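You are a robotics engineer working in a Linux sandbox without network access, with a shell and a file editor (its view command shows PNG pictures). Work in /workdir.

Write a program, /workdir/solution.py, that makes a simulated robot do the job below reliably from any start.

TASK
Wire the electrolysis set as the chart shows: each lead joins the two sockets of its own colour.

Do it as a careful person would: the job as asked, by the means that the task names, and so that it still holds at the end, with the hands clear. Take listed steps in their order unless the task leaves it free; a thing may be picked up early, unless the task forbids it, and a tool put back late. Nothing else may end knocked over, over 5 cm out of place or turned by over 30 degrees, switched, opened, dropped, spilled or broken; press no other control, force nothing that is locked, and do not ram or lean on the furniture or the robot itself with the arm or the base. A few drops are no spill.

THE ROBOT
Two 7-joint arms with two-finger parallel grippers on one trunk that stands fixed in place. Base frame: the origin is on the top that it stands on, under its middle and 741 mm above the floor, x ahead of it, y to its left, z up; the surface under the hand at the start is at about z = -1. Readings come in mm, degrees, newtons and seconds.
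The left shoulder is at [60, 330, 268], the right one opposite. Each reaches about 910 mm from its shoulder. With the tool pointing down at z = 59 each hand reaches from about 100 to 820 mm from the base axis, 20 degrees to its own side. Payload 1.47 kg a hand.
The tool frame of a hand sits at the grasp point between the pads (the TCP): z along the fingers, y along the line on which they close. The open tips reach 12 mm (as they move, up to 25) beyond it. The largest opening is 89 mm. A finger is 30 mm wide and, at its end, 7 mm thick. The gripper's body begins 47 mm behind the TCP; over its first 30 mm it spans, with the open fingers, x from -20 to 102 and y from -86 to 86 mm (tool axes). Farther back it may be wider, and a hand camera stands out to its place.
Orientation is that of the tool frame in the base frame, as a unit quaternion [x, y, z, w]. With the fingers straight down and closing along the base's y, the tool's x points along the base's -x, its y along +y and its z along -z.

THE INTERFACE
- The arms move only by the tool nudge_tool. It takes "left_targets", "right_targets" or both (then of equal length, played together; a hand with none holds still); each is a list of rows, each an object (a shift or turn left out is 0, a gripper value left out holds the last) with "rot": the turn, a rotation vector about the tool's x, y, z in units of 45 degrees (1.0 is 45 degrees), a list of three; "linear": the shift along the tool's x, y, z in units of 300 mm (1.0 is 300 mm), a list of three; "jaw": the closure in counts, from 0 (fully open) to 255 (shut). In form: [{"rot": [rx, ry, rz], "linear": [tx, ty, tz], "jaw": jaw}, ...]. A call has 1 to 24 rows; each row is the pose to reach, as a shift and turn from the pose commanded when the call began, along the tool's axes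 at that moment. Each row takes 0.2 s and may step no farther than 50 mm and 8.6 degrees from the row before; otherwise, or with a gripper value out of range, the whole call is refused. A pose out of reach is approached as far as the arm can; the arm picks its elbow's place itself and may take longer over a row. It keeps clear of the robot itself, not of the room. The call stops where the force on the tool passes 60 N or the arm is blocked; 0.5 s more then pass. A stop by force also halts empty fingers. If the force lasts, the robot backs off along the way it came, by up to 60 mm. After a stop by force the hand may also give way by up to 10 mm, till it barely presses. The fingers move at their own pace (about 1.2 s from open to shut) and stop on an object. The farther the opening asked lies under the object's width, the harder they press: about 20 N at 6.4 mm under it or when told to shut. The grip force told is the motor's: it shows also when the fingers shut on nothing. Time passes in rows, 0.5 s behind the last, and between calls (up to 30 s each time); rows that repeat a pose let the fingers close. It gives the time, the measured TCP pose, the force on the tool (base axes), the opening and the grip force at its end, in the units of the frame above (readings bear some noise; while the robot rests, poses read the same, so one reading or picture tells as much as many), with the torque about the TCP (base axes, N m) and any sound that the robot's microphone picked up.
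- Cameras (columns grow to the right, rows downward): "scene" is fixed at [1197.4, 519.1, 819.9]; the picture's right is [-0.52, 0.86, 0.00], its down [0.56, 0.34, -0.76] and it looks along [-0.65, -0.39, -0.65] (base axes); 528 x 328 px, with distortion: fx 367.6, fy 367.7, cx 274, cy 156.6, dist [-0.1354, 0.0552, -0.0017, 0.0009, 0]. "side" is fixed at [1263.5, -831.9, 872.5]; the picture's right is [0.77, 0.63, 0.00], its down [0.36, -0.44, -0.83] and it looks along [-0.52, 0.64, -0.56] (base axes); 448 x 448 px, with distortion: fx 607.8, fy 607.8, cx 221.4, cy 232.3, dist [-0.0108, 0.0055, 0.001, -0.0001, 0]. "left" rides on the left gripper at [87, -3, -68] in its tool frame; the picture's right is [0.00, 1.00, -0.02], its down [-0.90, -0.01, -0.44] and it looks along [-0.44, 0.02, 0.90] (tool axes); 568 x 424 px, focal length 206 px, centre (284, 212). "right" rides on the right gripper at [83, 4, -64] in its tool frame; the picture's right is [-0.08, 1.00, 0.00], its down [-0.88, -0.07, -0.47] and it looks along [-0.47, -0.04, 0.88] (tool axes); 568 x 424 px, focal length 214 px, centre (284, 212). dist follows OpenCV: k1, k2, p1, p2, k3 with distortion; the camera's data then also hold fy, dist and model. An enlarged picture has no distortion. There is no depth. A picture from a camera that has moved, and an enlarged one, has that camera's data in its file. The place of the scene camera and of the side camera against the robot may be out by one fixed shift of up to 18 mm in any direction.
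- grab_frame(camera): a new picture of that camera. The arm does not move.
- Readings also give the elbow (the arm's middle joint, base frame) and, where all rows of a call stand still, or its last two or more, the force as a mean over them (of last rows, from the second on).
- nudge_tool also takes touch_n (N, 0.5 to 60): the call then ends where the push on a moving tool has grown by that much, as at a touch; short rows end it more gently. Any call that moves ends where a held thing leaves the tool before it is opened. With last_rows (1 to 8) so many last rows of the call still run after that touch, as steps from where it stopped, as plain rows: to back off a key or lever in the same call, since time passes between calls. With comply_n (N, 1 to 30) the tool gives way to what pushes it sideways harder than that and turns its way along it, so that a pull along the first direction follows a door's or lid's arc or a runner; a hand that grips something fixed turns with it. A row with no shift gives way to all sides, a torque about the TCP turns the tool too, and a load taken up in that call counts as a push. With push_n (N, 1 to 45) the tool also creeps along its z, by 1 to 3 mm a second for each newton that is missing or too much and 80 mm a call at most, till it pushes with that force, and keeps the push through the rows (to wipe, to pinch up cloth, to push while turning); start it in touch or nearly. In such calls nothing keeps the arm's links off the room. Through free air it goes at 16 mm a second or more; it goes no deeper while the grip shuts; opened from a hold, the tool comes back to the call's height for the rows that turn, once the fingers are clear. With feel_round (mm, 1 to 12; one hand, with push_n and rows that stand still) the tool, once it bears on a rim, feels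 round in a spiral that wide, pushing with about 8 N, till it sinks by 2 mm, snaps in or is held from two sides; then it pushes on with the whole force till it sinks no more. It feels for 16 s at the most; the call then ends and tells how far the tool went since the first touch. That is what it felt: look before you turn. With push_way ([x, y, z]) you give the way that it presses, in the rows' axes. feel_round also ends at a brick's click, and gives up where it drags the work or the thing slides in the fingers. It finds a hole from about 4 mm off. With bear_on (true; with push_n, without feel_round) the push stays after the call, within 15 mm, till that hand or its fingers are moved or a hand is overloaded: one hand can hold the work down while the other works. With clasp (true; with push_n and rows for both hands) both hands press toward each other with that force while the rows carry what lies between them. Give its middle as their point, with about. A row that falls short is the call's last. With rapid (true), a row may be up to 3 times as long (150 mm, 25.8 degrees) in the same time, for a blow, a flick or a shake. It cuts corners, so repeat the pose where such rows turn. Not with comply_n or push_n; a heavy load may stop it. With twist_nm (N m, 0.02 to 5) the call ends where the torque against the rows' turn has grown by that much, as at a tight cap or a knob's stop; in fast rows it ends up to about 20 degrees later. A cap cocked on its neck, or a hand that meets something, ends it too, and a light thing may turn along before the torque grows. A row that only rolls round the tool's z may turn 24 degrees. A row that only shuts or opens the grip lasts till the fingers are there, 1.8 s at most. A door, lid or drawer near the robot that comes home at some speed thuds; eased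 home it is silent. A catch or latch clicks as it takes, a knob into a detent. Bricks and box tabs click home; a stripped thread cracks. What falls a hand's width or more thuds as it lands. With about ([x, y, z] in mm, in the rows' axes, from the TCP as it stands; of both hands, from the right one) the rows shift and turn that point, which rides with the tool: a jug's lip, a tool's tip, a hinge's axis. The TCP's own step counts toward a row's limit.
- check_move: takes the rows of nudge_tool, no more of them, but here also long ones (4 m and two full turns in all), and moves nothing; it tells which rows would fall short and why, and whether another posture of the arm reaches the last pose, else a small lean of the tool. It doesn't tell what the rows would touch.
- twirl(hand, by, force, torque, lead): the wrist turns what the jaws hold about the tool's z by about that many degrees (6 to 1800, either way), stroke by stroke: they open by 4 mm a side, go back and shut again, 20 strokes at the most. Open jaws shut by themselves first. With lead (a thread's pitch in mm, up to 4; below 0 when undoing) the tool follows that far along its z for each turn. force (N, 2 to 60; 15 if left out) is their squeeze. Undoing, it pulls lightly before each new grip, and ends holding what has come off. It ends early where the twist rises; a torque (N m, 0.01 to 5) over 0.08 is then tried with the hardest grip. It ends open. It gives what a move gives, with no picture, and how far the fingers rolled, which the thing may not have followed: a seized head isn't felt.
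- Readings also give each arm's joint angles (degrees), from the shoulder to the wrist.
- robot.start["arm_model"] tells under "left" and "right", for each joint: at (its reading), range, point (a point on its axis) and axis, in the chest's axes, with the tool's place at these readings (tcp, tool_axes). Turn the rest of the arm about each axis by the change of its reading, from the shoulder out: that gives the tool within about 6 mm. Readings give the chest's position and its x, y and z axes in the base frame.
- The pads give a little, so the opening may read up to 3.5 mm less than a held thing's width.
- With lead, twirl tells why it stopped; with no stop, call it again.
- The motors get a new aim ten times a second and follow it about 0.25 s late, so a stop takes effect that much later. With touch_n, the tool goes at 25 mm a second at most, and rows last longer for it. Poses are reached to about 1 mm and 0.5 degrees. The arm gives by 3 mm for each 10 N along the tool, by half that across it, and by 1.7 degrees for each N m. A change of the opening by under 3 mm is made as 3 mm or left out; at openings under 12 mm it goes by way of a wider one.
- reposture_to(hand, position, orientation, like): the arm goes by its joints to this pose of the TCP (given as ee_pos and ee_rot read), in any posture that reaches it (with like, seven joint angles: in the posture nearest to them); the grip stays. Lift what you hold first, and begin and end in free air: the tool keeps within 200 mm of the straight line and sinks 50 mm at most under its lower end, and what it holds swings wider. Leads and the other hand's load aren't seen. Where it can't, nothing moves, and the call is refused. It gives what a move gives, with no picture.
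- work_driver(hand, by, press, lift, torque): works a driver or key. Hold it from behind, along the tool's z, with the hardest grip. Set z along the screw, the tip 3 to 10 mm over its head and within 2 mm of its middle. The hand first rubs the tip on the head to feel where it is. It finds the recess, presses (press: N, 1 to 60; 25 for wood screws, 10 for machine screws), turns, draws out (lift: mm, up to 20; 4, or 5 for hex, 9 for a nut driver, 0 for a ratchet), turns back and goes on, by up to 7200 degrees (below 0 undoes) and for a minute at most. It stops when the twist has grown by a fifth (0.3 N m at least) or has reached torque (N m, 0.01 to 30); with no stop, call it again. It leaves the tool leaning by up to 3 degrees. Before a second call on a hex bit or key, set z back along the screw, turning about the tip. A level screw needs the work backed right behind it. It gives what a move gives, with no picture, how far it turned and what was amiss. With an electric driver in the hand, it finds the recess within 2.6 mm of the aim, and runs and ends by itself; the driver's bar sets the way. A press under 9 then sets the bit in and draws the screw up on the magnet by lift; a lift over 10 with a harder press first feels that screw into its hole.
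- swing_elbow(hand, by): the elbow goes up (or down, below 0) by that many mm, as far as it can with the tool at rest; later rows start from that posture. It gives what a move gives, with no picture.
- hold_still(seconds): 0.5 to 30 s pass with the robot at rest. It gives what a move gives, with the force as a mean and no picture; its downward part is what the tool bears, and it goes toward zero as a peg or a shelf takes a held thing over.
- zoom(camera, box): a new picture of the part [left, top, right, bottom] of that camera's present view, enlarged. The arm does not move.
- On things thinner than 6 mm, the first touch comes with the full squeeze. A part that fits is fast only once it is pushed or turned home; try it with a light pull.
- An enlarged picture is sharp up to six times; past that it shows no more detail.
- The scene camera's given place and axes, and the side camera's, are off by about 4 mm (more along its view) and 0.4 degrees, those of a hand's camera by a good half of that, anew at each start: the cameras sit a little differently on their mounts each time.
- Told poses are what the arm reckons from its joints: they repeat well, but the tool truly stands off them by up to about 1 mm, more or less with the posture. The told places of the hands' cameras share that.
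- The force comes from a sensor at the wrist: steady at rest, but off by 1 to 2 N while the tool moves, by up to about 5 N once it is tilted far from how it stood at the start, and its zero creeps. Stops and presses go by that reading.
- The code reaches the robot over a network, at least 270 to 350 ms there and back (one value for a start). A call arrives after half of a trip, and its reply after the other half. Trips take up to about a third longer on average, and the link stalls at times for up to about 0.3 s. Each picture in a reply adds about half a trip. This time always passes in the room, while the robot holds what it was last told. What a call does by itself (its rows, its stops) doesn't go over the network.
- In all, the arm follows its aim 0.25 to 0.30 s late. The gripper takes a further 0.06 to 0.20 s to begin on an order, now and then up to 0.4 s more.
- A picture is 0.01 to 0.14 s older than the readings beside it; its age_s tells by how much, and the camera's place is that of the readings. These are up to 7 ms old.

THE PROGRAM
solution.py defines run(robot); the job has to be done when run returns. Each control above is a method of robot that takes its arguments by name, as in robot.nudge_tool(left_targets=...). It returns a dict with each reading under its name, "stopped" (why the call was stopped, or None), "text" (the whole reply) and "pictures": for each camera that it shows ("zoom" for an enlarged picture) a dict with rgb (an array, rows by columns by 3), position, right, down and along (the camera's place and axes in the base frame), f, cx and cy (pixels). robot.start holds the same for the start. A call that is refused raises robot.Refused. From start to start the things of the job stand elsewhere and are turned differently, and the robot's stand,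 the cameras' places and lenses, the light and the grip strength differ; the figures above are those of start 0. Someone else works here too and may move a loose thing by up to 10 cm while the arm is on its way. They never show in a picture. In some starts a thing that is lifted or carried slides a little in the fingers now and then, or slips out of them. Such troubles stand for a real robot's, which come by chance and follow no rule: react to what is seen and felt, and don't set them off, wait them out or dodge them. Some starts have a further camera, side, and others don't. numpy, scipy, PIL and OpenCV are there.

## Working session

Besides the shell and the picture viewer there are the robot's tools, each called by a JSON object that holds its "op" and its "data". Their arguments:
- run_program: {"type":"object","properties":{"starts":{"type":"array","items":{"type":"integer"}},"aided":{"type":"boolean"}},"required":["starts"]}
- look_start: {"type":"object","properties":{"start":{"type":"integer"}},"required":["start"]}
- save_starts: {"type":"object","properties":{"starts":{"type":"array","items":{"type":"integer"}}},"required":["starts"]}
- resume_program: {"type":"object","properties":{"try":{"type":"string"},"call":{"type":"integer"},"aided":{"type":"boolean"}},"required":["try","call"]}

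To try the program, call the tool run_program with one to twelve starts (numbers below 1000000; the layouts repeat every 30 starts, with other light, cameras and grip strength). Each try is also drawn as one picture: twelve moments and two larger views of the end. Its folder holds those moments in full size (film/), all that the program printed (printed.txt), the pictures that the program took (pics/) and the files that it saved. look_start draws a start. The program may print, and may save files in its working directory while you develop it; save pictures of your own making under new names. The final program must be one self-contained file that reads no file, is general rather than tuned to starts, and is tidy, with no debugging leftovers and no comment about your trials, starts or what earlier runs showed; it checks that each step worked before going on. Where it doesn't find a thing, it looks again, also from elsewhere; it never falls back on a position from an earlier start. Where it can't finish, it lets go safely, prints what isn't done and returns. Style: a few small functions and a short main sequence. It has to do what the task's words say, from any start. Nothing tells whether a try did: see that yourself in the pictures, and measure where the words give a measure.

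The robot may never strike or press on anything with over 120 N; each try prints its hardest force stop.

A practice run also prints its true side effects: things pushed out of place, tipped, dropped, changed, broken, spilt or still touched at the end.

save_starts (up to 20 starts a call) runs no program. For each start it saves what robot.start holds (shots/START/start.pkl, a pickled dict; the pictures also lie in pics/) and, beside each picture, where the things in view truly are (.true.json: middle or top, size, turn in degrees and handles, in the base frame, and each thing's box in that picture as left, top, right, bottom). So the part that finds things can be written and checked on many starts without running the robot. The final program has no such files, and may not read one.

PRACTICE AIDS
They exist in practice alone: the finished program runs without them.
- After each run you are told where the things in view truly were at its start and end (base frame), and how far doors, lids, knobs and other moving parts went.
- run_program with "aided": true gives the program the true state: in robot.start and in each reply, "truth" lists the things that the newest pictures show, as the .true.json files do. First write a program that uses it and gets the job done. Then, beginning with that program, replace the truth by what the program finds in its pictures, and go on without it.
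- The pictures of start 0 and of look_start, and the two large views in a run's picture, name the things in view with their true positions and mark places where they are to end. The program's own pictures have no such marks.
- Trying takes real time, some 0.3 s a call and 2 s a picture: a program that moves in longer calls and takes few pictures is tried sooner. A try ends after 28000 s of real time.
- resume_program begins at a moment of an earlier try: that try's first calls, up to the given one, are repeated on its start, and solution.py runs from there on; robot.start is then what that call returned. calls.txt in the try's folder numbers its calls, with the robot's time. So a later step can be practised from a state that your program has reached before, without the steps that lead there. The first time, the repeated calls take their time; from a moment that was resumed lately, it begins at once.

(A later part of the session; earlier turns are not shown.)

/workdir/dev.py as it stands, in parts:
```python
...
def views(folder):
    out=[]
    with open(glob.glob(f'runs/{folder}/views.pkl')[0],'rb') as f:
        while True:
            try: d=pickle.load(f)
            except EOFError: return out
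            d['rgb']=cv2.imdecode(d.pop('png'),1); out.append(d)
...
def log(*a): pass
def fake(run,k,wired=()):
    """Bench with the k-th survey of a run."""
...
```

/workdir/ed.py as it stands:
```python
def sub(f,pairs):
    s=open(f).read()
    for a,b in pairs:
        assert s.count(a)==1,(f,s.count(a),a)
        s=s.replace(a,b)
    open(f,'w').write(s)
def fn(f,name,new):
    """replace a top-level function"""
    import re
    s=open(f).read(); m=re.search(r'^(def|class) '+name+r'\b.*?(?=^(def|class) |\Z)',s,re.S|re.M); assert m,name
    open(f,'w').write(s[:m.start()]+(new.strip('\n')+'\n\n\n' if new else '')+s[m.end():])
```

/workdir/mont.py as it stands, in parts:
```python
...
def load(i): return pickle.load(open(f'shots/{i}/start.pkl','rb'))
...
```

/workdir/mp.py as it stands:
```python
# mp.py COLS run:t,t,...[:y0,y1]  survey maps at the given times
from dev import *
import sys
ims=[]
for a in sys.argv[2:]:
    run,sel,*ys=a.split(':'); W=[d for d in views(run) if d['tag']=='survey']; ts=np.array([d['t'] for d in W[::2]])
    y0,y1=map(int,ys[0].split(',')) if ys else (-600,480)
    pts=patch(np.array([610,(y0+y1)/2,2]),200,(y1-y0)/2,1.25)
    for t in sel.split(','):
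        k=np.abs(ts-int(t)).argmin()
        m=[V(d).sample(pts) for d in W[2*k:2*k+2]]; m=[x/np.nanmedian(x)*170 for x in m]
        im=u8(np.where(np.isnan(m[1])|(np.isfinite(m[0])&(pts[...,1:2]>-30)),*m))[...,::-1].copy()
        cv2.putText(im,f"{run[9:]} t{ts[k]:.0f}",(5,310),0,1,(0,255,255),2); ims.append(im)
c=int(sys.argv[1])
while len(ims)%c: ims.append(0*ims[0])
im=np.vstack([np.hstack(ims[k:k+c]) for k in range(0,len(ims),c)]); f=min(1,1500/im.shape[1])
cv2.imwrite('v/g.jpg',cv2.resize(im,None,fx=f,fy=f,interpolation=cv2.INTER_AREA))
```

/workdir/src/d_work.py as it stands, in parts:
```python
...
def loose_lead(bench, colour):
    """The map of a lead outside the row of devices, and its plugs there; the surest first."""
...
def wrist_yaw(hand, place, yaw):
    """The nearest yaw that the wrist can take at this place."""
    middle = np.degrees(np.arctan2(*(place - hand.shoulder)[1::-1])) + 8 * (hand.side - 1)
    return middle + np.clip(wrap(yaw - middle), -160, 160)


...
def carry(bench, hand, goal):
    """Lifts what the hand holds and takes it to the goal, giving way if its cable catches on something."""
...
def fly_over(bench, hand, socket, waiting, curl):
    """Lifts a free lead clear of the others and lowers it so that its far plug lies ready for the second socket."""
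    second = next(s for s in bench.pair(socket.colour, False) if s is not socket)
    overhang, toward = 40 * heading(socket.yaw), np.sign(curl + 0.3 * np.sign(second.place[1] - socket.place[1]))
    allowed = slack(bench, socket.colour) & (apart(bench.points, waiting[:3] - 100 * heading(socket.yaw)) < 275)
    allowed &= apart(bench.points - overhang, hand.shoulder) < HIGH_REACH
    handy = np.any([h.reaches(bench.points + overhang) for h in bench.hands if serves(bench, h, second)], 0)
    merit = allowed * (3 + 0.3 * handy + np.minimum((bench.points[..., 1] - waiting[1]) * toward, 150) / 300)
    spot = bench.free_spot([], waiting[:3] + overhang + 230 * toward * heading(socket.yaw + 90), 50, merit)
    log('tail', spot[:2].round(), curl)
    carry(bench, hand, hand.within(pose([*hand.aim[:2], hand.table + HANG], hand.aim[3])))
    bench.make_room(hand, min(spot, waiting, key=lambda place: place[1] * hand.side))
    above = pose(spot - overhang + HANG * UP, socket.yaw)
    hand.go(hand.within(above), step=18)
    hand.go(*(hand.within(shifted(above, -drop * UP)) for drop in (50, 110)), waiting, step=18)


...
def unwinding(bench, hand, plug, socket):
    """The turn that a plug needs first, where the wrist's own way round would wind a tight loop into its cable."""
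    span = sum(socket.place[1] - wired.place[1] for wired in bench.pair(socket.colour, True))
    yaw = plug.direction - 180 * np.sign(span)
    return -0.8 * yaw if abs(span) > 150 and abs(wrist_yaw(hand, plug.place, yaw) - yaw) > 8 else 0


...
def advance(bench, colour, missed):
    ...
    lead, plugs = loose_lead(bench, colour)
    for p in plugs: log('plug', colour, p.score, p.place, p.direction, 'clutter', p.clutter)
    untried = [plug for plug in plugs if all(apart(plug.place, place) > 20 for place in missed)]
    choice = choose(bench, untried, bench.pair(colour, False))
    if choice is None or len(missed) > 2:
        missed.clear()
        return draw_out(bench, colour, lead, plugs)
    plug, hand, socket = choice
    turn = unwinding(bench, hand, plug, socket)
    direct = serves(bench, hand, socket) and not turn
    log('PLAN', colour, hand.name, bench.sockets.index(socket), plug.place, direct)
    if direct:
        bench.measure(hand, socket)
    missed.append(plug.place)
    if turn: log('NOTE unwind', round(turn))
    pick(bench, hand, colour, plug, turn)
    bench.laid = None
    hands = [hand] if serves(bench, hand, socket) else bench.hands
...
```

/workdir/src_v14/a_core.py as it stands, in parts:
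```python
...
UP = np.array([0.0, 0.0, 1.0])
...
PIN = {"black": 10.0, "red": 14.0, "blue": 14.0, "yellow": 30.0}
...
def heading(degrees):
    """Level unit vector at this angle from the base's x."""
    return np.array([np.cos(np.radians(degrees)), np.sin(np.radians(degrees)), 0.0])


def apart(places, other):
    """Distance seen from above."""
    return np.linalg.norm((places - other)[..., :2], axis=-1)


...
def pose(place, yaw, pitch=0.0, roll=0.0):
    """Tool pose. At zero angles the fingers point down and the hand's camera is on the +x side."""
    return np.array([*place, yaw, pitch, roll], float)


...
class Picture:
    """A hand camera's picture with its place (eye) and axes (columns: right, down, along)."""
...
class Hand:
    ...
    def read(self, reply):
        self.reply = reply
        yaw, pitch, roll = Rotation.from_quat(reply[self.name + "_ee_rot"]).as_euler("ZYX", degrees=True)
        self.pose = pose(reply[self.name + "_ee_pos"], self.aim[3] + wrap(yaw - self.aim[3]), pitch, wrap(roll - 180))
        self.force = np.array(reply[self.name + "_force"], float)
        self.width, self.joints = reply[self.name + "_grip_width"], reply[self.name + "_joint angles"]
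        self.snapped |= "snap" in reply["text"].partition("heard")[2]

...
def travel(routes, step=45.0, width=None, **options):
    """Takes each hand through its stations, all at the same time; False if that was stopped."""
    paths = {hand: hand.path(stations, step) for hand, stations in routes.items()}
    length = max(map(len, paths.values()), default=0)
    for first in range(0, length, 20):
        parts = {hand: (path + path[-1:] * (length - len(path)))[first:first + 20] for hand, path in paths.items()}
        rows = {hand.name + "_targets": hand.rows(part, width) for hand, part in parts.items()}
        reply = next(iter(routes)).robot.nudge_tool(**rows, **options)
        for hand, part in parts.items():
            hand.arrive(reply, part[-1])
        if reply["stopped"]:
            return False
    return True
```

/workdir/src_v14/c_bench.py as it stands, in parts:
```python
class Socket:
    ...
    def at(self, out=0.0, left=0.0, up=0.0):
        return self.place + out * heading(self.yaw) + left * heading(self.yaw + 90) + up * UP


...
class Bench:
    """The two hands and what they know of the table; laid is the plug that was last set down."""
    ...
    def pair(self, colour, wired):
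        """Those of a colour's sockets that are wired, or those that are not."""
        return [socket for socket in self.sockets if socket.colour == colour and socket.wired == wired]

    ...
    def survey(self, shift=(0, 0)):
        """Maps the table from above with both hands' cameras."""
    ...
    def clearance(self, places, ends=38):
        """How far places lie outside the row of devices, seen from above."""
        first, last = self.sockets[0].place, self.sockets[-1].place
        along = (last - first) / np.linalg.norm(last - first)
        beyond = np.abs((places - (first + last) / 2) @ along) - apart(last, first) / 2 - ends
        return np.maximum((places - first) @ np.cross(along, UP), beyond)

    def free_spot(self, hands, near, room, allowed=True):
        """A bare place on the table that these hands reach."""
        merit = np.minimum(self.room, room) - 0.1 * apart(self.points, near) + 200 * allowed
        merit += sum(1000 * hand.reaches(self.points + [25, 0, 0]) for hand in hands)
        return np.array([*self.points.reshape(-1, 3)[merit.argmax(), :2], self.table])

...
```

{"op": "run_program", "data": {"starts": [163,200,202,205,207,208,151,159,166,169]}}

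```text
start 163: the program ran to its end; ended at 123 s after 48 calls; force stops 0; side effects: none; picture: runs/049_start163/film.png
truly, at the start (base frame, mm): red lead middle [613.0, 105.0, -5.0]; red plug middle [570.0, 32.0, -2.0], turned 24.0 degrees; red plug middle [586.0, 2.0, -3.0], turned -38.0 degrees; yellow lead middle [656.0, -428.0, -7.0]; yellow plug middle [676.0, -546.0, -3.0], turned -27.0 degrees; yellow plug middle [622.0, -532.0, -3.0], turned -78.0 degrees; blue lead middle [545.0, -434.0, -5.0]; blue plug middle [500.0, -534.0, -3.0], turned -24.0 degrees; blue plug middle [527.0, -522.0, -3.0], turned -19.0 degrees; black lead middle [586.0, 176.0, -6.0]; black plug middle [655.0, 93.0, -3.0], turned -158.0 degrees; black plug middle [608.0, 76.0, -3.0], turned 163.0 degrees; battery block middle [393.0, -246.0, 30.0], turned 88.0 degrees; foot switch middle [389.0, -348.0, 31.0], turned 88.0 degrees; wiring chart middle [202.0, 2.0, 114.0], turned 90.0 degrees; electrolysis unit middle [400.0, -89.0, 41.0], turned 88.0 degrees
truly, at the end (base frame, mm): red lead middle [621.0, 29.0, -5.0]; red plug middle [601.0, -59.0, -2.0], turned 38.0 degrees; red plug middle [623.0, -75.0, -3.0], turned -174.0 degrees; yellow lead middle [656.0, -428.0, -7.0]; yellow plug middle [676.0, -546.0, -3.0], turned -27.0 degrees; yellow plug middle [622.0, -532.0, -3.0], turned -78.0 degrees; blue lead middle [545.0, -434.0, -5.0]; blue plug middle [500.0, -534.0, -3.0], turned -24.0 degrees; blue plug middle [527.0, -522.0, -3.0], turned -19.0 degrees; black lead middle [456.0, 328.0, -5.0]; black plug middle [465.0, 204.0, 5.0], turned 170.0 degrees; black plug middle [333.0, 299.0, -2.0], turned 83.0 degrees; needle dock middle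 [410.0, 170.0, 58.0], turned 88.0 degrees; battery block middle [393.0, -246.0, 30.0], turned 88.0 degrees; foot switch middle [389.0, -348.0, 31.0], turned 88.0 degrees; hand electrode middle [406.0, 68.0, 36.0], turned 88.0 degrees
truly, parts that move: teal mailer right inner wall turns from 90 (shut) to 0 (open) degrees: 0 at the start, 0 to 0 on the way, 0 at the end

start 200: the program ran to its end; ended at 170 s after 65 calls; force stops 0; side effects: none; picture: runs/049_start200/film.png
truly, at the start (base frame, mm): red lead middle [612.0, 150.0, -5.0]; red plug middle [672.0, 64.0, -3.0], turned -152.0 degrees; red plug middle [636.0, 46.0, -3.0], turned 22.0 degrees; yellow lead middle [564.0, -410.0, -5.0]; yellow plug middle [540.0, -514.0, -3.0], turned -35.0 degrees; yellow plug middle [486.0, -507.0, -3.0], turned -35.0 degrees; blue lead middle [634.0, -359.0, -6.0]; blue plug middle [621.0, -473.0, -3.0], turned 154.0 degrees; blue plug middle [557.0, -431.0, -3.0], turned -27.0 degrees; black lead middle [570.0, 148.0, -6.0]; black plug middle [548.0, 92.0, -3.0], turned 132.0 degrees; black plug middle [552.0, 20.0, -3.0], turned -24.0 degrees; battery block middle [442.0, -248.0, 31.0], turned 93.0 degrees; foot switch middle [448.0, -351.0, 32.0], turned 93.0 degrees; electrolysis unit middle [433.0, -89.0, 42.0], turned 93.0 degrees; electrolysis board middle [439.0, -88.0, -6.0], turned 93.0 degrees
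truly, at the end (base frame, mm): red lead middle [601.0, -16.0, -4.0]; red plug middle [678.0, 54.0, -3.0], turned -52.0 degrees; red plug middle [509.0, 34.0, -1.0], turned 101.0 degrees; yellow lead middle [517.0, -407.0, -2.0]; yellow plug middle [500.0, -520.0, -3.0], turned -1.0 degrees; yellow plug middle [471.0, -501.0, -3.0], turned -27.0 degrees; blue lead middle [387.0, -602.0, -6.0]; blue plug middle [297.0, -500.0, -3.0], turned -135.0 degrees; blue plug middle [478.0, -515.0, -3.0], turned 150.0 degrees; black lead middle [438.0, 290.0, 10.0]; black plug middle [474.0, 204.0, 5.0], turned -165.0 degrees; black plug middle [331.0, 303.0, -3.0], turned 69.0 degrees; battery block middle [442.0, -248.0, 31.0], turned 93.0 degrees; foot switch middle [448.0, -351.0, 32.0], turned 93.0 degrees; needle dock middle [419.0, 174.0, 59.0], turned 93.0 degrees; hand electrode middle [424.0, 70.0, 37.0], turned 93.0 degrees

start 202: the program ran to its end; ended at 121 s after 49 calls; force stops 0; side effects: epil red lead a on the floor; epil red lead b on the floor; picture: runs/049_start202/film.png
truly, at the start (base frame, mm): red lead middle [591.0, 375.0, -4.0]; red plug middle [656.0, 282.0, -1.0], turned -168.0 degrees; red plug middle [551.0, 261.0, -1.0], turned -3.0 degrees; yellow lead middle [690.0, -225.0, -5.0]; yellow plug middle [693.0, -356.0, -1.0], turned -20.0 degrees; yellow plug middle [630.0, -311.0, -1.0], turned -29.0 degrees; blue lead middle [562.0, -207.0, -4.0]; blue plug middle [557.0, -311.0, -1.0], turned 169.0 degrees; blue plug middle [539.0, -308.0, -1.0], turned -7.0 degrees; black lead middle [646.0, 247.0, -4.0]; black plug middle [643.0, 134.0, -1.0], turned -26.0 degrees; black plug middle [547.0, 184.0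, -1.0], turned -52.0 degrees; battery block middle [412.0, -142.0, 34.0], turned 93.0 degrees; foot switch middle [417.0, -251.0, 34.0], turned 93.0 degrees; hand electrode middle [397.0, 193.0, 40.0], turned 93.0 degrees; needle dock middle [392.0, 302.0, 63.0], turned 93.0 degrees
truly, at the end (base frame, mm): red lead middle [758.0, 244.0, -744.0]; red plug middle [709.0, 363.0, -741.0], turned 10.0 degrees; red plug middle [864.0, 317.0, -741.0], turned 144.0 degrees; yellow lead middle [690.0, -225.0, -5.0]; yellow plug middle [693.0, -356.0, -1.0], turned -20.0 degrees; yellow plug middle [630.0, -311.0, -1.0], turned -29.0 degrees; blue lead middle [562.0, -207.0, -4.0]; blue plug middle [557.0, -311.0, -1.0], turned 169.0 degrees; blue plug middle [539.0, -308.0, -1.0], turned -7.0 degrees; black lead middle [426.0, 501.0, -3.0]; black plug middle [507.0, 396.0, -1.0], turned -160.0 degrees; black plug middle [305.0, 434.0, 1.0], turned 87.0 degrees; foot switch middle [417.0, -251.0, 34.0], turned 93.0 degrees; hand electrode middle [397.0, 193.0, 40.0], turned 93.0 degrees; needle dock middle [392.0, 302.0, 63.0], turned 93.0 degrees; battery block middle [412.0, -142.0, 34.0], turned 93.0 degrees
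truly, parts that move: teal mailer right front ear turns from 90 (shut) to 0 (open) degrees: -0 at the start, -0 to -0 on the way, -0 at the end

start 205: the program ran to its end; ended at 175 s after 64 calls; force stops 0; side effects: none; picture: runs/049_start205/film.png
truly, at the start (base frame, mm): red lead middle [482.0, 264.0, -4.0]; red plug middle [561.0, 193.0, -1.0], turned -136.0 degrees; red plug middle [530.0, 167.0, -1.0], turned 39.0 degrees; yellow lead middle [601.0, -238.0, -2.0]; yellow plug middle [661.0, -343.0, -1.0], turned -127.0 degrees; yellow plug middle [666.0, -307.0, -1.0], turned 101.0 degrees; blue lead middle [558.0, -232.0, -4.0]; blue plug middle [584.0, -315.0, -1.0], turned 159.0 degrees; blue plug middle [542.0, -349.0, -1.0], turned -13.0 degrees; black lead middle [486.0, 338.0, -4.0]; black plug middle [513.0, 237.0, -1.0], turned 11.0 degrees; black plug middle [473.0, 233.0, 3.0], turned -96.0 degrees; foot switch middle [392.0, -200.0, 34.0], turned 95.0 degrees; battery block middle [382.0, -94.0, 33.0], turned 95.0 degrees; electrolysis unit middle [366.0, 70.0, 44.0], turned 95.0 degrees; hand electrode middle [351.0, 234.0, 39.0], turned 95.0 degrees
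truly, at the end (base frame, mm): red lead middle [478.0, 222.0, -2.0]; red plug middle [536.0, 162.0, -1.0], turned -153.0 degrees; red plug middle [559.0, 137.0, 4.0], turned 113.0 degrees; yellow lead middle [601.0, -240.0, -4.0]; yellow plug middle [661.0, -343.0, -1.0], turned 23.0 degrees; yellow plug middle [669.0, -313.0, -1.0], turned 68.0 degrees; blue lead middle [337.0, -303.0, -1.0]; blue plug middle [250.0, -355.0, 0.0], turned 77.0 degrees; blue plug middle [432.0, -344.0, -1.0], turned 60.0 degrees; black lead middle [357.0, 553.0, -4.0]; black plug middle [415.0, 446.0, -1.0], turned -3.0 degrees; black plug middle [249.0, 476.0, 1.0], turned 93.0 degrees; foot switch middle [392.0, -200.0, 34.0], turned 95.0 degrees; hand electrode middle [351.0, 234.0, 39.0], turned 95.0 degrees; electrolysis unit middle [366.0, 70.0, 44.0], turned 95.0 degrees; needle dock middle [341.0, 340.0, 62.0], turned 95.0 degrees

start 207: the program ran to its end; ended at 112 s after 47 calls; force stops 0; side effects: none; picture: runs/049_start207/film.png
truly, at the start (base frame, mm): red lead middle [621.0, 362.0, 3.0]; red plug middle [689.0, 278.0, 5.0], turned -161.0 degrees; red plug middle [650.0, 263.0, 5.0], turned 23.0 degrees; yellow lead middle [623.0, -244.0, 2.0]; yellow plug middle [660.0, -362.0, 5.0], turned -16.0 degrees; yellow plug middle [603.0, -349.0, 5.0], turned -3.0 degrees; blue lead middle [502.0, -208.0, 3.0]; blue plug middle [560.0, -292.0, 5.0], turned -126.0 degrees; blue plug middle [525.0, -312.0, 5.0], turned 25.0 degrees; black lead middle [655.0, 304.0, 3.0]; black plug middle [645.0, 205.0, 8.0], turned 130.0 degrees; black plug middle [612.0, 217.0, 5.0], turned -177.0 degrees; hand electrode middle [441.0, 224.0,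 44.0], turned 83.0 degrees; needle dock middle [454.0, 329.0, 66.0], turned 83.0 degrees; electrolysis unit middle [421.0, 61.0, 49.0], turned 83.0 degrees; battery block middle [400.0, -101.0, 39.0], turned 83.0 degrees
truly, at the end (base frame, mm): red lead middle [558.0, 61.0, 2.0]; red plug middle [650.0, 94.0, 7.0], turned -168.0 degrees; red plug middle [659.0, 74.0, 6.0], turned 50.0 degrees; yellow lead middle [623.0, -244.0, 2.0]; yellow plug middle [660.0, -362.0, 5.0], turned -16.0 degrees; yellow plug middle [603.0, -349.0, 5.0], turned -3.0 degrees; blue lead middle [502.0, -208.0, 3.0]; blue plug middle [560.0, -292.0, 5.0], turned -126.0 degrees; blue plug middle [525.0, -312.0, 5.0], turned 25.0 degrees; black lead middle [499.0, 521.0, 4.0]; black plug middle [571.0, 424.0, 8.0], turned 158.0 degrees; black plug middle [392.0, 450.0, 7.0], turned 86.0 degrees; hand electrode middle [441.0, 224.0, 44.0], turned 83.0 degrees; needle dock middle [454.0, 329.0, 66.0], turned 83.0 degrees; foot switch middle [387.0, -206.0, 39.0], turned 83.0 degrees; electrolysis unit middle [421.0, 61.0, 49.0], turned 83.0 degrees

start 208: the program ran to its end; ended at 114 s after 48 calls; force stops 0; side effects: none; picture: runs/049_start208/film.png
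truly, at the start (base frame, mm): red lead middle [632.0, 260.0, 0.0]; red plug middle [609.0, 155.0, 2.0], turned -22.0 degrees; red plug middle [572.0, 170.0, 2.0], turned -22.0 degrees; yellow lead middle [602.0, -211.0, 2.0]; yellow plug middle [691.0, -253.0, 2.0], turned -160.0 degrees; yellow plug middle [621.0, -351.0, 2.0], turned -175.0 degrees; blue lead middle [585.0, -247.0, 0.0]; blue plug middle [569.0, -361.0, 2.0], turned 12.0 degrees; blue plug middle [581.0, -325.0, 4.0], turned -175.0 degrees; black lead middle [663.0, 326.0, -1.0]; black plug middle [662.0, 205.0, 2.0], turned 167.0 degrees; black plug middle [559.0, 275.0, 2.0], turned 157.0 degrees; battery block middle [423.0, -111.0, 36.0], turned 91.0 degrees; hand electrode middle [418.0, 223.0, 42.0], turned 91.0 degrees; foot switch middle [424.0, -219.0, 37.0], turned 91.0 degrees; wiring chart middle [212.0, 9.0, 122.0], turned 81.0 degrees
truly, at the end (base frame, mm): red lead middle [632.0, 260.0, 0.0]; red plug middle [609.0, 155.0, 2.0], turned -22.0 degrees; red plug middle [572.0, 170.0, 2.0], turned -22.0 degrees; yellow lead middle [594.0, -215.0, -1.0]; yellow plug middle [694.0, -256.0, 2.0], turned -149.0 degrees; yellow plug middle [628.0, -345.0, 2.0], turned -104.0 degrees; blue lead middle [380.0, -405.0, 1.0]; blue plug middle [411.0, -295.0, 2.0], turned -155.0 degrees; blue plug middle [266.0, -370.0, 3.0], turned 48.0 degrees; black lead middle [663.0, 326.0, -1.0]; black plug middle [662.0, 205.0, 2.0], turned 167.0 degrees; black plug middle [559.0, 275.0, 2.0], turned 157.0 degrees; hand electrode middle [418.0, 223.0, 42.0], turned 91.0 degrees; foot switch middle [424.0, -219.0, 37.0], turned 91.0 degrees; needle dock middle [417.0, 331.0, 65.0], turned 91.0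 degrees; electrolysis unit middle [420.0, 56.0, 47.0], turned 91.0 degrees

start 151: the program ran to its end; ended at 115 s after 48 calls; force stops 0; side effects: none; picture: runs/049_start151/film.png
truly, at the start (base frame, mm): red lead middle [627.0, 286.0, 4.0]; red plug middle [698.0, 193.0, 5.0], turned 24.0 degrees; red plug middle [605.0, 177.0, 5.0], turned 6.0 degrees; yellow lead middle [710.0, -252.0, 0.0]; yellow plug middle [673.0, -366.0, 5.0], turned -30.0 degrees; yellow plug middle [655.0, -340.0, 5.0], turned -14.0 degrees; blue lead middle [564.0, -285.0, 2.0]; blue plug middle [610.0, -382.0, 5.0], turned -161.0 degrees; blue plug middle [561.0, -390.0, 5.0], turned -12.0 degrees; black lead middle [603.0, 345.0, 1.0]; black plug middle [610.0, 241.0, 5.0], turned -21.0 degrees; black plug middle [571.0, 246.0, 5.0], turned -52.0 degrees; hand electrode middle [441.0, 177.0, 45.0], turned 90.0 degrees; needle dock middle [442.0, 286.0, 68.0], turned 90.0 degrees; battery block middle [441.0, -156.0, 40.0], turned 90.0 degrees; wiring chart middle [222.0, 148.0, 124.0], turned 83.0 degrees
truly, at the end (base frame, mm): red lead middle [598.0, 227.0, 2.0]; red plug middle [702.0, 192.0, 5.0], turned 52.0 degrees; red plug middle [658.0, 131.0, 5.0], turned 45.0 degrees; yellow lead middle [710.0, -252.0, 0.0]; yellow plug middle [673.0, -366.0, 5.0], turned -30.0 degrees; yellow plug middle [655.0, -340.0, 5.0], turned -14.0 degrees; blue lead middle [564.0, -285.0, 2.0]; blue plug middle [610.0, -382.0, 5.0], turned -161.0 degrees; blue plug middle [561.0, -390.0, 5.0], turned -12.0 degrees; black lead middle [457.0, 507.0, 2.0]; black plug middle [548.0, 415.0, 5.0], turned 27.0 degrees; black plug middle [359.0, 418.0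, 6.0], turned 108.0 degrees; foot switch middle [441.0, -265.0, 40.0], turned 90.0 degrees; hand electrode middle [441.0, 177.0, 45.0], turned 90.0 degrees; needle dock middle [442.0, 286.0, 68.0], turned 90.0 degrees; battery block middle [441.0, -156.0, 40.0], turned 90.0 degrees
truly, parts that move: teal mailer front wall turns from 90 (shut) to 0 (open) degrees: 0 at the start, 0 to 0 on the way, 0 at the end

start 159: the program ran to its end; ended at 116 s after 49 calls; force stops 0; side effects: none; picture: runs/049_start159/film.png
truly, at the start (base frame, mm): red lead middle [587.0, 198.0, -1.0]; red plug middle [640.0, 115.0, -1.0], turned -8.0 degrees; red plug middle [585.0, 99.0, -1.0], turned 21.0 degrees; yellow lead middle [549.0, -307.0, -3.0]; yellow plug middle [611.0, -417.0, -1.0], turned -157.0 degrees; yellow plug middle [550.0, -413.0, -1.0], turned -179.0 degrees; blue lead middle [486.0, -304.0, -4.0]; blue plug middle [522.0, -404.0, -1.0], turned -170.0 degrees; blue plug middle [481.0, -410.0, -1.0], turned 7.0 degrees; black lead middle [580.0, 323.0, -5.0]; black plug middle [577.0, 221.0, -1.0], turned 119.0 degrees; black plug middle [541.0, 223.0, -1.0], turned -13.0 degrees; hand electrode middle [417.0, 170.0, 39.0], turned 85.0 degrees; needle dock middle [427.0, 279.0, 62.0], turned 85.0 degrees; electrolysis unit middle [402.0, 3.0, 44.0], turned 85.0 degrees; battery block middle [388.0, -164.0, 33.0], turned 85.0 degrees
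truly, at the end (base frame, mm): red lead middle [592.0, 197.0, -3.0]; red plug middle [636.0, 115.0, -1.0], turned -10.0 degrees; red plug middle [586.0, 95.0, -1.0], turned 16.0 degrees; yellow lead middle [549.0, -307.0, -3.0]; yellow plug middle [611.0, -417.0, -1.0], turned -157.0 degrees; yellow plug middle [550.0, -413.0, -1.0], turned -179.0 degrees; blue lead middle [486.0, -304.0, -4.0]; blue plug middle [522.0, -404.0, -1.0], turned -170.0 degrees; blue plug middle [481.0, -410.0, -1.0], turned 7.0 degrees; black lead middle [473.0, 490.0, -4.0]; black plug middle [542.0, 402.0, -1.0], turned 176.0 degrees; black plug middle [354.0, 404.0, 0.0], turned 103.0 degrees; needle dock middle [427.0, 279.0, 62.0], turned 85.0 degrees; hand electrode middle [417.0, 170.0, 39.0], turned 85.0 degrees; foot switch middle [378.0, -272.0, 34.0], turned 85.0 degrees; battery block middle [388.0, -164.0, 33.0], turned 85.0 degrees

start 166: the program ran to its end; ended at 173 s after 64 calls; force stops 0; side effects: none; picture: runs/049_start166/film.png
truly, at the start (base frame, mm): red lead middle [588.0, 257.0, -3.0]; red plug middle [602.0, 154.0, -1.0], turned -177.0 degrees; red plug middle [562.0, 153.0, -1.0], turned -18.0 degrees; yellow lead middle [620.0, -296.0, -5.0]; yellow plug middle [661.0, -413.0, -1.0], turned -152.0 degrees; yellow plug middle [616.0, -399.0, -1.0], turned -159.0 degrees; blue lead middle [600.0, -333.0, 0.0]; blue plug middle [563.0, -435.0, -1.0], turned -178.0 degrees; blue plug middle [526.0, -397.0, -1.0], turned 137.0 degrees; black lead middle [569.0, 347.0, -5.0]; black plug middle [594.0, 241.0, -1.0], turned -7.0 degrees; black plug middle [513.0, 251.0, -1.0], turned 171.0 degrees; hand electrode middle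 [427.0, 155.0, 39.0], turned 86.0 degrees; electrolysis unit middle [416.0, -1.0, 44.0], turned 86.0 degrees; wiring chart middle [209.0, -11.0, 120.0], turned 95.0 degrees; needle dock middle [434.0, 257.0, 62.0], turned 86.0 degrees
truly, at the end (base frame, mm): red lead middle [576.0, 151.0, -4.0]; red plug middle [563.0, 39.0, -1.0], turned 169.0 degrees; red plug middle [501.0, 73.0, -1.0], turned 159.0 degrees; yellow lead middle [595.0, -342.0, -5.0]; yellow plug middle [670.0, -428.0, -1.0], turned -138.0 degrees; yellow plug middle [577.0, -471.0, -1.0], turned -3.0 degrees; blue lead middle [319.0, -493.0, -3.0]; blue plug middle [220.0, -403.0, -1.0], turned -119.0 degrees; blue plug middle [431.0, -418.0, -1.0], turned -41.0 degrees; black lead middle [497.0, 339.0, -2.0]; black plug middle [360.0, 384.0, -1.0], turned -100.0 degrees; black plug middle [558.0, 448.0, -1.0], turned 172.0 degrees; needle dock middle [434.0, 257.0, 62.0], turned 86.0 degrees; hand electrode middle [427.0, 155.0, 39.0], turned 86.0 degrees; foot switch middle [397.0, -259.0, 34.0], turned 86.0 degrees; battery block middle [404.0, -157.0, 33.0], turned 86.0 degrees
truly, parts that move: teal mailer right front ear turns from 90 (shut) to 0 (open) degrees: -0 at the start, -0 to -0 on the way, -0 at the end

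start 169: the program ran to its end; ended at 171 s after 66 calls; force stops 0; side effects: none; picture: runs/049_start169/film.png
truly, at the start (base frame, mm): red lead middle [635.0, 180.0, -5.0]; red plug middle [622.0, 67.0, -2.0], turned 172.0 degrees; red plug middle [558.0, 107.0, -2.0], turned -46.0 degrees; yellow lead middle [658.0, -319.0, -6.0]; yellow plug middle [656.0, -436.0, -2.0], turned 164.0 degrees; yellow plug middle [598.0, -415.0, -2.0], turned -69.0 degrees; blue lead middle [561.0, -336.0, -5.0]; blue plug middle [537.0, -439.0, -2.0], turned 157.0 degrees; blue plug middle [500.0, -423.0, -2.0], turned -25.0 degrees; black lead middle [641.0, 211.0, -4.0]; black plug middle [544.0, 148.0, -2.0], turned -42.0 degrees; black plug middle [554.0, 194.0, -2.0], turned -61.0 degrees; hand electrode middle [377.0, 136.0, 37.0], turned 92.0 degrees; electrolysis unit middle [383.0, -26.0, 42.0], turned 92.0 degrees; battery block middle [390.0, -188.0, 31.0], turned 92.0 degrees; wiring chart middle [190.0, -20.0, 118.0], turned 90.0 degrees
truly, at the end (base frame, mm): red lead middle [626.0, 153.0, -5.0]; red plug middle [601.0, 42.0, -2.0], turned 175.0 degrees; red plug middle [545.0, 85.0, -2.0], turned -34.0 degrees; yellow lead middle [658.0, -319.0, -6.0]; yellow plug middle [656.0, -436.0, -2.0], turned 167.0 degrees; yellow plug middle [598.0, -415.0, -2.0], turned -92.0 degrees; blue lead middle [352.0, -526.0, -5.0]; blue plug middle [243.0, -440.0, -2.0], turned -117.0 degrees; blue plug middle [447.0, -429.0, -2.0], turned 141.0 degrees; black lead middle [393.0, 449.0, -5.0]; black plug middle [479.0, 350.0, -2.0], turned -28.0 degrees; black plug middle [288.0, 369.0, -1.0], turned 106.0 degrees; foot switch middle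 [395.0, -293.0, 32.0], turned 92.0 degrees; needle dock middle [372.0, 241.0, 60.0], turned 92.0 degrees; battery block middle [390.0, -188.0, 31.0], turned 92.0 degrees; hand electrode middle [377.0, 136.0, 37.0], turned 92.0 degrees
```

```bash
cd /workdir && cat > t35.py <<'E'
from dev import *
import json,re
run='048_start207'
def pic(n):
    d=json.load(open(f'runs/{run}/pics/{n:03d}_zoom.json')); d['rgb']=cv2.imread(f'runs/{run}/pics/{n:03d}_zoom.png')[...,::-1]; return Picture(d)
b=fake('049_start207',1,(1,2,7))
for n in (237,254,272,287):
    for h,k in zip(b.hands,(n-1,n)): h.look=lambda *a,k=k:pic(k); h.cast=np.ones(3)
    b.survey((0,pic(n-1).eye[1]-236))
    lead,plugs=loose_lead(b,'red')
    for p in plugs: print(n,p.place,p.direction,p.score,'unwind',unwinding(b,b.hands[0],p,b.sockets[4]), 'wrist',wrist_yaw(b.hands[0],p.place,p.direction+180))
print([(s.colour,s.place.round()) for s in b.sockets])
print(*[f[-12:-9] for f in sorted(glob.glob(f'runs/{run}/pics/2[3-8]*png'))])
ims=[cv2.resize(cv2.imread(f'runs/{run}/pics/{n:03d}_zoom.png'),(568,424)) for n in (183,236,253)]
cv2.imwrite('v/g.jpg',np.hstack(ims))
E
python3 t35.py; sed -n 196,236p runs/048_start207/calls.txt | sed 's/nudge_tool/n/; s/ s / /' | tr '\n' ';'; grep -h "NOTE unwind" runs/0[34]*/log.txt | wc -l; grep -H "NOTE unwind" runs/0[34]*/log.txt | cut -c6- | tr '\n' ';'
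```

```text
196 421.4 n;197 425.0 n;198 426.6 reposture_to;199 427.0 zoom;200 427.5 zoom;201 432.0 n;202 432.3 zoom;203 434.5 n;204 437.6 n;205 438.7 n;206 440.4 n;207 446.6 n;208 449.3 n;209 451.9 n;210 454.1 n;211 455.7 n;212 457.2 n;213 461.5 n;214 463.3 reposture_to;215 463.6 zoom;216 464.2 zoom;217 470.1 n;218 470.7 zoom;219 473.1 n;220 476.1 n;221 477.2 n;222 479.1 n;223 485.4 n;224 489.1 n;225 491.7 n;226 494.2 n;227 495.6 n;228 497.2 n;229 501.3 n;230 503.3 reposture_to;231 503.6 zoom;232 504.1 zoom;233 507.8 n;234 508.2 zoom;235 509.7 n;236 512.6 n;2
036_start67/log.txt:  765 NOTE unwind -160;042_start152/log.txt:  756 NOTE unwind 232;Traceback (most recent call last):
  File "/workdir/t35.py", line 9, in <module>
    b.survey((0,pic(n-1).eye[1]-236))
                ~~~^^^^^
  File "/workdir/t35.py", line 5, in pic
    d=json.load(open(f'runs/{run}/pics/{n:03d}_zoom.json')); d['rgb']=cv2.imread(f'runs/{run}/pics/{n:03d}_zoom.png')[...,::-1]; return Picture(d)
                ~~~~^^^^^^^^^^^^^^^^^^^^^^^^^^^^^^^^^^^^^^
FileNotFoundError: [Errno 2] No such file or directory: 'runs/048_start207/pics/236_zoom.json'
```

```bash
cd /workdir && ls runs/048_start207/pics | grep png | sed 's/_zoom.png//' | sed -n 40,70p | tr '\n' ' '; ls runs/048_start207/pics | wc -l; ls runs/048_start207; df -h . | tail -1
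```

```text
172 183 184 186 188 190 203 205 207 214 235 237 239 253 254 256 271 272 274 286 287 289 302 303 305 318 319 321 333 334 336 346
calls.txt
film
film.png
pics
printed.txt
solution.py
/dev/vda        252G   11G   71G  13% /
```

```bash
cd /workdir && sed -i 's/for n in (237,254,272,287):/for m,n in ((235,237),(253,254),(271,272),(286,287)):/; s/(n-1,n)/(m,n)/; s/pic(n-1)/pic(m)/; s/(183,236,253)/(183,235,253)/' t35.py && python3 t35.py
```

```text
237 [626.25 108.75   5.3 ] 260.0 0.8718749284744263 unwind -352.0 wrist 80.00000000000004
254 [608.75  56.25   5.3 ] 140.0 0.9186733365058899 unwind -256.0 wrist -40.0
272 [512.5  241.25   5.3 ] 80.0 0.9067177772521973 unwind -208.0 wrist -100.0
287 [522.5 237.5   5.3] 90.0 0.8621357083320618 unwind -216.0 wrist -89.99999999999999
287 [606.25  68.75   5.3 ] 20.0 0.7769036293029785 unwind -160.0 wrist -160.0
[('yellow', array([ 434., -211.,   41.])), ('black', array([ 448., -107.,   41.])), ('black', array([459., -10.,  41.])), ('yellow', array([465.,  34.,  41.])), ('red', array([471.,  78.,  41.])), ('blue', array([476., 122.,  41.])), ('blue', array([489., 217.,  41.])), ('red', array([501., 323.,  41.]))]
235 237 239 253 254 256 271 272 274 286 287 289
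```

View /workdir/v/g.jpg

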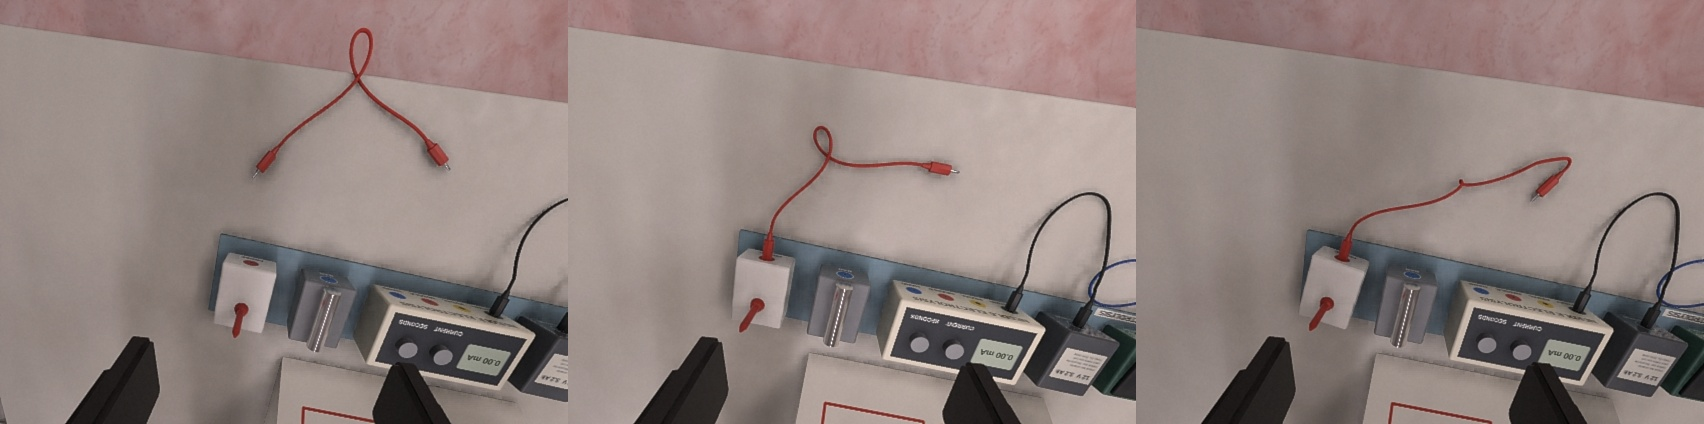

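```bash
cd /workdir && python3 - <<'E'
from ed import *
fn('src/d_work.py','slide_out','''def covered(bench, colour):
    """Whether another lead lies across this one, so that it is seen in pieces."""
    leads = {c: (bench.lead(c) > 0.4) & (bench.inside > 22) & (bench.clearance(bench.points) > 38) for c in PIN}
    pieces = ndimage.label(leads.pop(colour), np.ones((3, 3)))[0]
    sizes = np.bincount(pieces.ravel(), pieces.ravel() > 0)
    beside = [np.unique(pieces[ndimage.binary_dilation(ndimage.binary_opening(other), iterations=4)])
              for other in leads.values()]
    return any(np.sum(sizes[touched] > 100) > 1 for touched in beside)


def slide_out(bench, hand, plug):
    """Draws a lead along the table from under another one, if its pin points away from where leads are wired."""
    near = plug.place + 220 * heading(plug.direction) - [40, 0, 0]
    if all(apart(near, socket.at(150)) > 200 for socket in bench.sockets):
        allowed = (bench.clearance(bench.points) > 90) & (apart(bench.points, plug.place) > 200)
        log('NOTE slide', bench.free_spot([hand], near, 60, allowed).round())
        carry(bench, hand, pose(bench.free_spot([hand], near, 60, allowed) + 45 * UP, hand.aim[3]))
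''')
E
cat > t36.py <<'E'
from dev import *
import re
res={}
for f in sorted(glob.glob('runs/0[34]*_start*/views.pkl')):
    run=f.split('/')[1]; n=int(run.split('start')[1]); L=open(f'runs/{run}/log.txt').read()
    if float(L.split()[0])>20 or ' sockets ' not in L or run<'037': continue
    b=fake(run,1); b.sockets=b.sockets[:8]
    res.setdefault(n%30,[]).append(''.join(c[:3][-1] if covered(b,c) else '.' for c in PIN))
for k in sorted(res): print(k,*res[k])
E
python3 t36.py
```

```text
0 a... a... a...
1 a... a... a..l a..l
2 a... a...
3 .... ....
4 a..l a..l
5 ....
6 .d.. .d.. .d..
7 ..u. a.u. .du.
8 ...l ...l
9 a.u. a.u. a.u.
10 ...l ....
11 .... a..l ....
12 ....
13 ad.. ad.l
14 ...l ...l
15 ...l ...l
16 a..l a..l a..l
17 ...l
18 a..l a..l ...l
19 .d.. a..l ad..
20 ..u. a.u. a.u.
21 .... ....
22 .... .... a...
23 a.ul a..l
24 .... ...l
25 adu. adu. adu.
26 .du.
27 a... a...
28 ..u. ..u.
29 .... ....
```

```bash
cd /workdir && python3 - <<'E'
from ed import *
fn('src/d_work.py','covered','''def covered(bench, colour):
    """Whether another loose lead lies across this one, so that it is seen in pieces."""
    in_the_open = (bench.inside > 22) & (bench.clearance(bench.points) > 38)
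    leads = {c: (bench.lead(c) > 0.4) & in_the_open for c in PIN if not bench.pair(c, True)}
    pieces = ndimage.label(leads.pop(colour), np.ones((3, 3)))[0]
    sizes = np.bincount(pieces.ravel(), pieces.ravel() > 0)
    beside = [pieces[ndimage.binary_dilation(ndimage.binary_opening(other), iterations=4)] for other in leads.values()]
    return any(np.sum(sizes[np.unique(touched)] > 100) > 1 for touched in beside)
''')
fn('src/d_work.py','slide_out','''def slide_out(bench, hand):
    """Draws the held lead along the table from under another one, unless that leads to where leads are wired."""
    near = hand.aim[:3] - 230 * heading(hand.aim[3]) - [40, 0, 0]
    if all(apart(near, socket.at(150)) > 200 for socket in bench.sockets):
        allowed = (bench.clearance(bench.points) > 90) & (apart(bench.points, hand.aim[:3]) > 210) & (bench.room > 30)
        log('NOTE slide', bench.free_spot([hand], near, 40, allowed).round())
        carry(bench, hand, pose(bench.free_spot([hand], near, 40, allowed) + 45 * UP, hand.aim[3]))
''')
sub('src/d_work.py', [
("""    log('tail', spot[:2].round(), curl)
""","""    log('tail', spot[:2].round(), curl)
    if lies_under(bench, socket.colour):
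        slide_out(bench, hand)
"""),
("def covered(bench","def lies_under(bench"),
("    turn = unwinding(bench, hand, plug, socket)\n","    turn = 0 if bench.laid else unwinding(bench, hand, plug, socket)\n"),
("if abs(span) > 150 and abs(wrist_yaw(hand, plug.place, yaw) - yaw) > 8 else 0","if abs(span) > 150 and abs(yaw) < 330 and abs(wrist_yaw(hand, plug.place, yaw) - yaw) > 8 else 0"),
])
E
cat > /tmp/x_resume.py <<'E'


def _find(self, x):
    row, yaw = [(434,-211),(448,-107),(459,-10),(465,34),(471,78),(476,122),(489,217),(499,323)], -7
    self.sockets = [Socket(c, np.array([*p, self.table + 42]), yaw) for c, p in zip('yellow black black yellow red blue blue red'.split(), row)]
    for i, s in enumerate(self.sockets): s.wired = s.home = i != 4
    log('sockets', *[f'{s.colour[:3]}{s.place[:2].round()}' for s in self.sockets])
Bench.find_sockets = _find
def review(bench): bench.survey()
STEPS = 2
E
sh mk.sh && python3 smoke.py 032_start64 2>&1 | tail -1; sh mk.sh /tmp/x_resume.py
cat > t37.py <<'E'
from dev import *
for run in ('043_start187','042_start159','046_start170','046_start173','046_start175','043_start148'):
    b=fake(run,1,(1,2,4,7)); h=b.hands[1]
    for p in loose_lead(b,'blue')[1]:
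        h.aim=pose(p.place-10*heading(p.direction),p.direction+180)
        carry=lambda b,h,g: print(run,p.place,p.direction,'->',g[:2],'foot',b.sockets[0].place[:2])
        slide_out(b,h)
E
python3 t37.py
```

```text
TrueTraceback (most recent call last):
  File "/workdir/t37.py", line 7, in <module>
    slide_out(b,h)
    ~~~~~~~~~^^^^^
  File "src/d_work.py", line 191, in slide_out
    carry(bench, hand, pose(bench.free_spot([hand], near, 40, allowed) + 45 * UP, hand.aim[3]))
    ~~~~~^^^^^^^^^^^^^^^^^^^^^^^^^^^^^^^^^^^^^^^^^^^^^^^^^^^^^^^^^^^^^^^^^^^^^^^^^^^^^^^^^^^^^^
  File "src/d_work.py", line 156, in carry
    start, height = hand.aim.copy(), min(goal[2], hand.table + 110)
                                                  ^^^^^^^^^^
AttributeError: 'Hand' object has no attribute 'table'
```

{"op": "resume_program", "data": {"try": "048_start207", "call": 198}}

```text
start 207: the program ran to its end; ended at 550 s after 64 calls; force stops 0; side effects: none; picture: runs/050_start207/film.png
truly, at the start (base frame, mm): red lead middle [621.0, 362.0, 3.0]; red plug middle [689.0, 278.0, 5.0], turned -161.0 degrees; red plug middle [650.0, 263.0, 5.0], turned 23.0 degrees; yellow lead middle [623.0, -244.0, 2.0]; yellow plug middle [660.0, -362.0, 5.0], turned -16.0 degrees; yellow plug middle [603.0, -349.0, 5.0], turned -3.0 degrees; blue lead middle [502.0, -208.0, 3.0]; blue plug middle [560.0, -292.0, 5.0], turned -126.0 degrees; blue plug middle [525.0, -312.0, 5.0], turned 25.0 degrees; black lead middle [655.0, 304.0, 3.0]; black plug middle [645.0, 205.0, 8.0], turned 130.0 degrees; black plug middle [612.0, 217.0, 5.0], turned -177.0 degrees; hand electrode middle [441.0, 224.0, 44.0], turned 83.0 degrees; needle dock middle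 [454.0, 329.0, 66.0], turned 83.0 degrees; electrolysis unit middle [421.0, 61.0, 49.0], turned 83.0 degrees; battery block middle [400.0, -101.0, 39.0], turned 83.0 degrees
truly, at the end (base frame, mm): red lead middle [553.0, 194.0, 28.0]; red plug middle [511.0, 322.0, 40.0], turned 84.0 degrees; red plug middle [478.0, 79.0, 40.0], turned -102.0 degrees; yellow lead middle [623.0, -244.0, 2.0]; yellow plug middle [660.0, -362.0, 5.0], turned -16.0 degrees; yellow plug middle [603.0, -349.0, 5.0], turned -3.0 degrees; blue lead middle [502.0, -208.0, 3.0]; blue plug middle [560.0, -292.0, 5.0], turned -126.0 degrees; blue plug middle [525.0, -312.0, 5.0], turned 25.0 degrees; black lead middle [552.0, -83.0, 14.0]; black plug middle [457.0, -110.0, 40.0], turned 90.0 degrees; black plug middle [470.0, -11.0, 40.0], turned 90.0 degrees; hand electrode middle [441.0, 224.0, 44.0], turned 83.0 degrees; needle dock middle [454.0, 329.0, 66.0], turned 83.0 degrees; foot switch middle [387.0, -206.0, 39.0], turned 83.0 degrees; electrolysis unit middle [419.0, 64.0, 49.0], turned 83.0 degrees
All four leads are plugged in.
```

```bash
cd /workdir && grep -v " push \| view " runs/050_start207/log.txt | cut -c1-150 | tail -9; sed -i 's/^        carry=/        import dev; dev.carry=/' t37.py; python3 t37.py; python3 mp.py 2 050_start207:460,560:-50,520
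```

```text
  465 plug red 0.85 [628.8 108.8   5.5] 260.0 clutter 0.0
  465 PLAN red left 4 [628.8 108.8   5.5] True
  471 socket [468.5  78.7  39.6] -6.87 10.84 0 0.44 0.44
  476 fine 0.91 [629.8 108.8   5.5] -96.0
  485 pinch left [630.5 119.1  24.9  84.   -0.4  -0.1] gap 0 width 12.7
  502 held 0.0 3.66 [-21.5   0.   20.2] 0
  518 backed 7.86 0.04 [-0.9  0.2 -0.1]
  520 hole [ 0.  -0.   0.2] 0.25
  539 eased [-2.1 -0.9  2.5] -1.73 0.46 [-2.9  0.4 -1.2]
043_start187 [ 531.25 -432.5    -0.6 ] -140.0 -> [ 398.75 -582.5 ] foot [ 431. -280.]
043_start187 [ 470.  -412.5   -0.6] 230.0 -> [ 398.75 -600.  ] foot [ 431. -280.]
042_start159 [ 481.25 -410.     -1.  ] 280.0 -> [ 480.   -621.25] foot [ 425. -277.]
042_start159 [ 521.25 -403.75   -1.  ] -80.0 -> [ 520. -620.] foot [ 425. -277.]
046_start170 [ 558.75 -430.     -2.7 ] 250.0 -> [ 443.75 -621.25] foot [ 496. -348.]
046_start170 [ 621.25 -472.5    -2.7 ] -120.0 -> [ 471.25 -621.25] foot [ 496. -348.]
046_start173 [ 535.   -311.25    2.6 ] -90.0 -> [ 495.   -531.25] foot [ 404. -199.]
046_start173 [ 503.75 -312.5     2.6 ] 260.0 -> [ 425.   -528.75] foot [ 404. -199.]
046_start175 [ 585.  -312.5   -0.6] -110.0 -> [ 470.   -518.75] foot [ 439. -194.]
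046_start175 [ 543.75 -347.5    -0.6 ] 260.0 -> [ 465.   -563.75] foot [ 439. -194.]
043_start148 [ 562.5 -357.5    2. ] -70.0 -> [ 597.5  -563.75] foot [ 470. -217.]
043_start148 [ 586.25 -332.5     2.  ] 260.0 -> [ 507.5  -548.75] foot [ 470. -217.]
```

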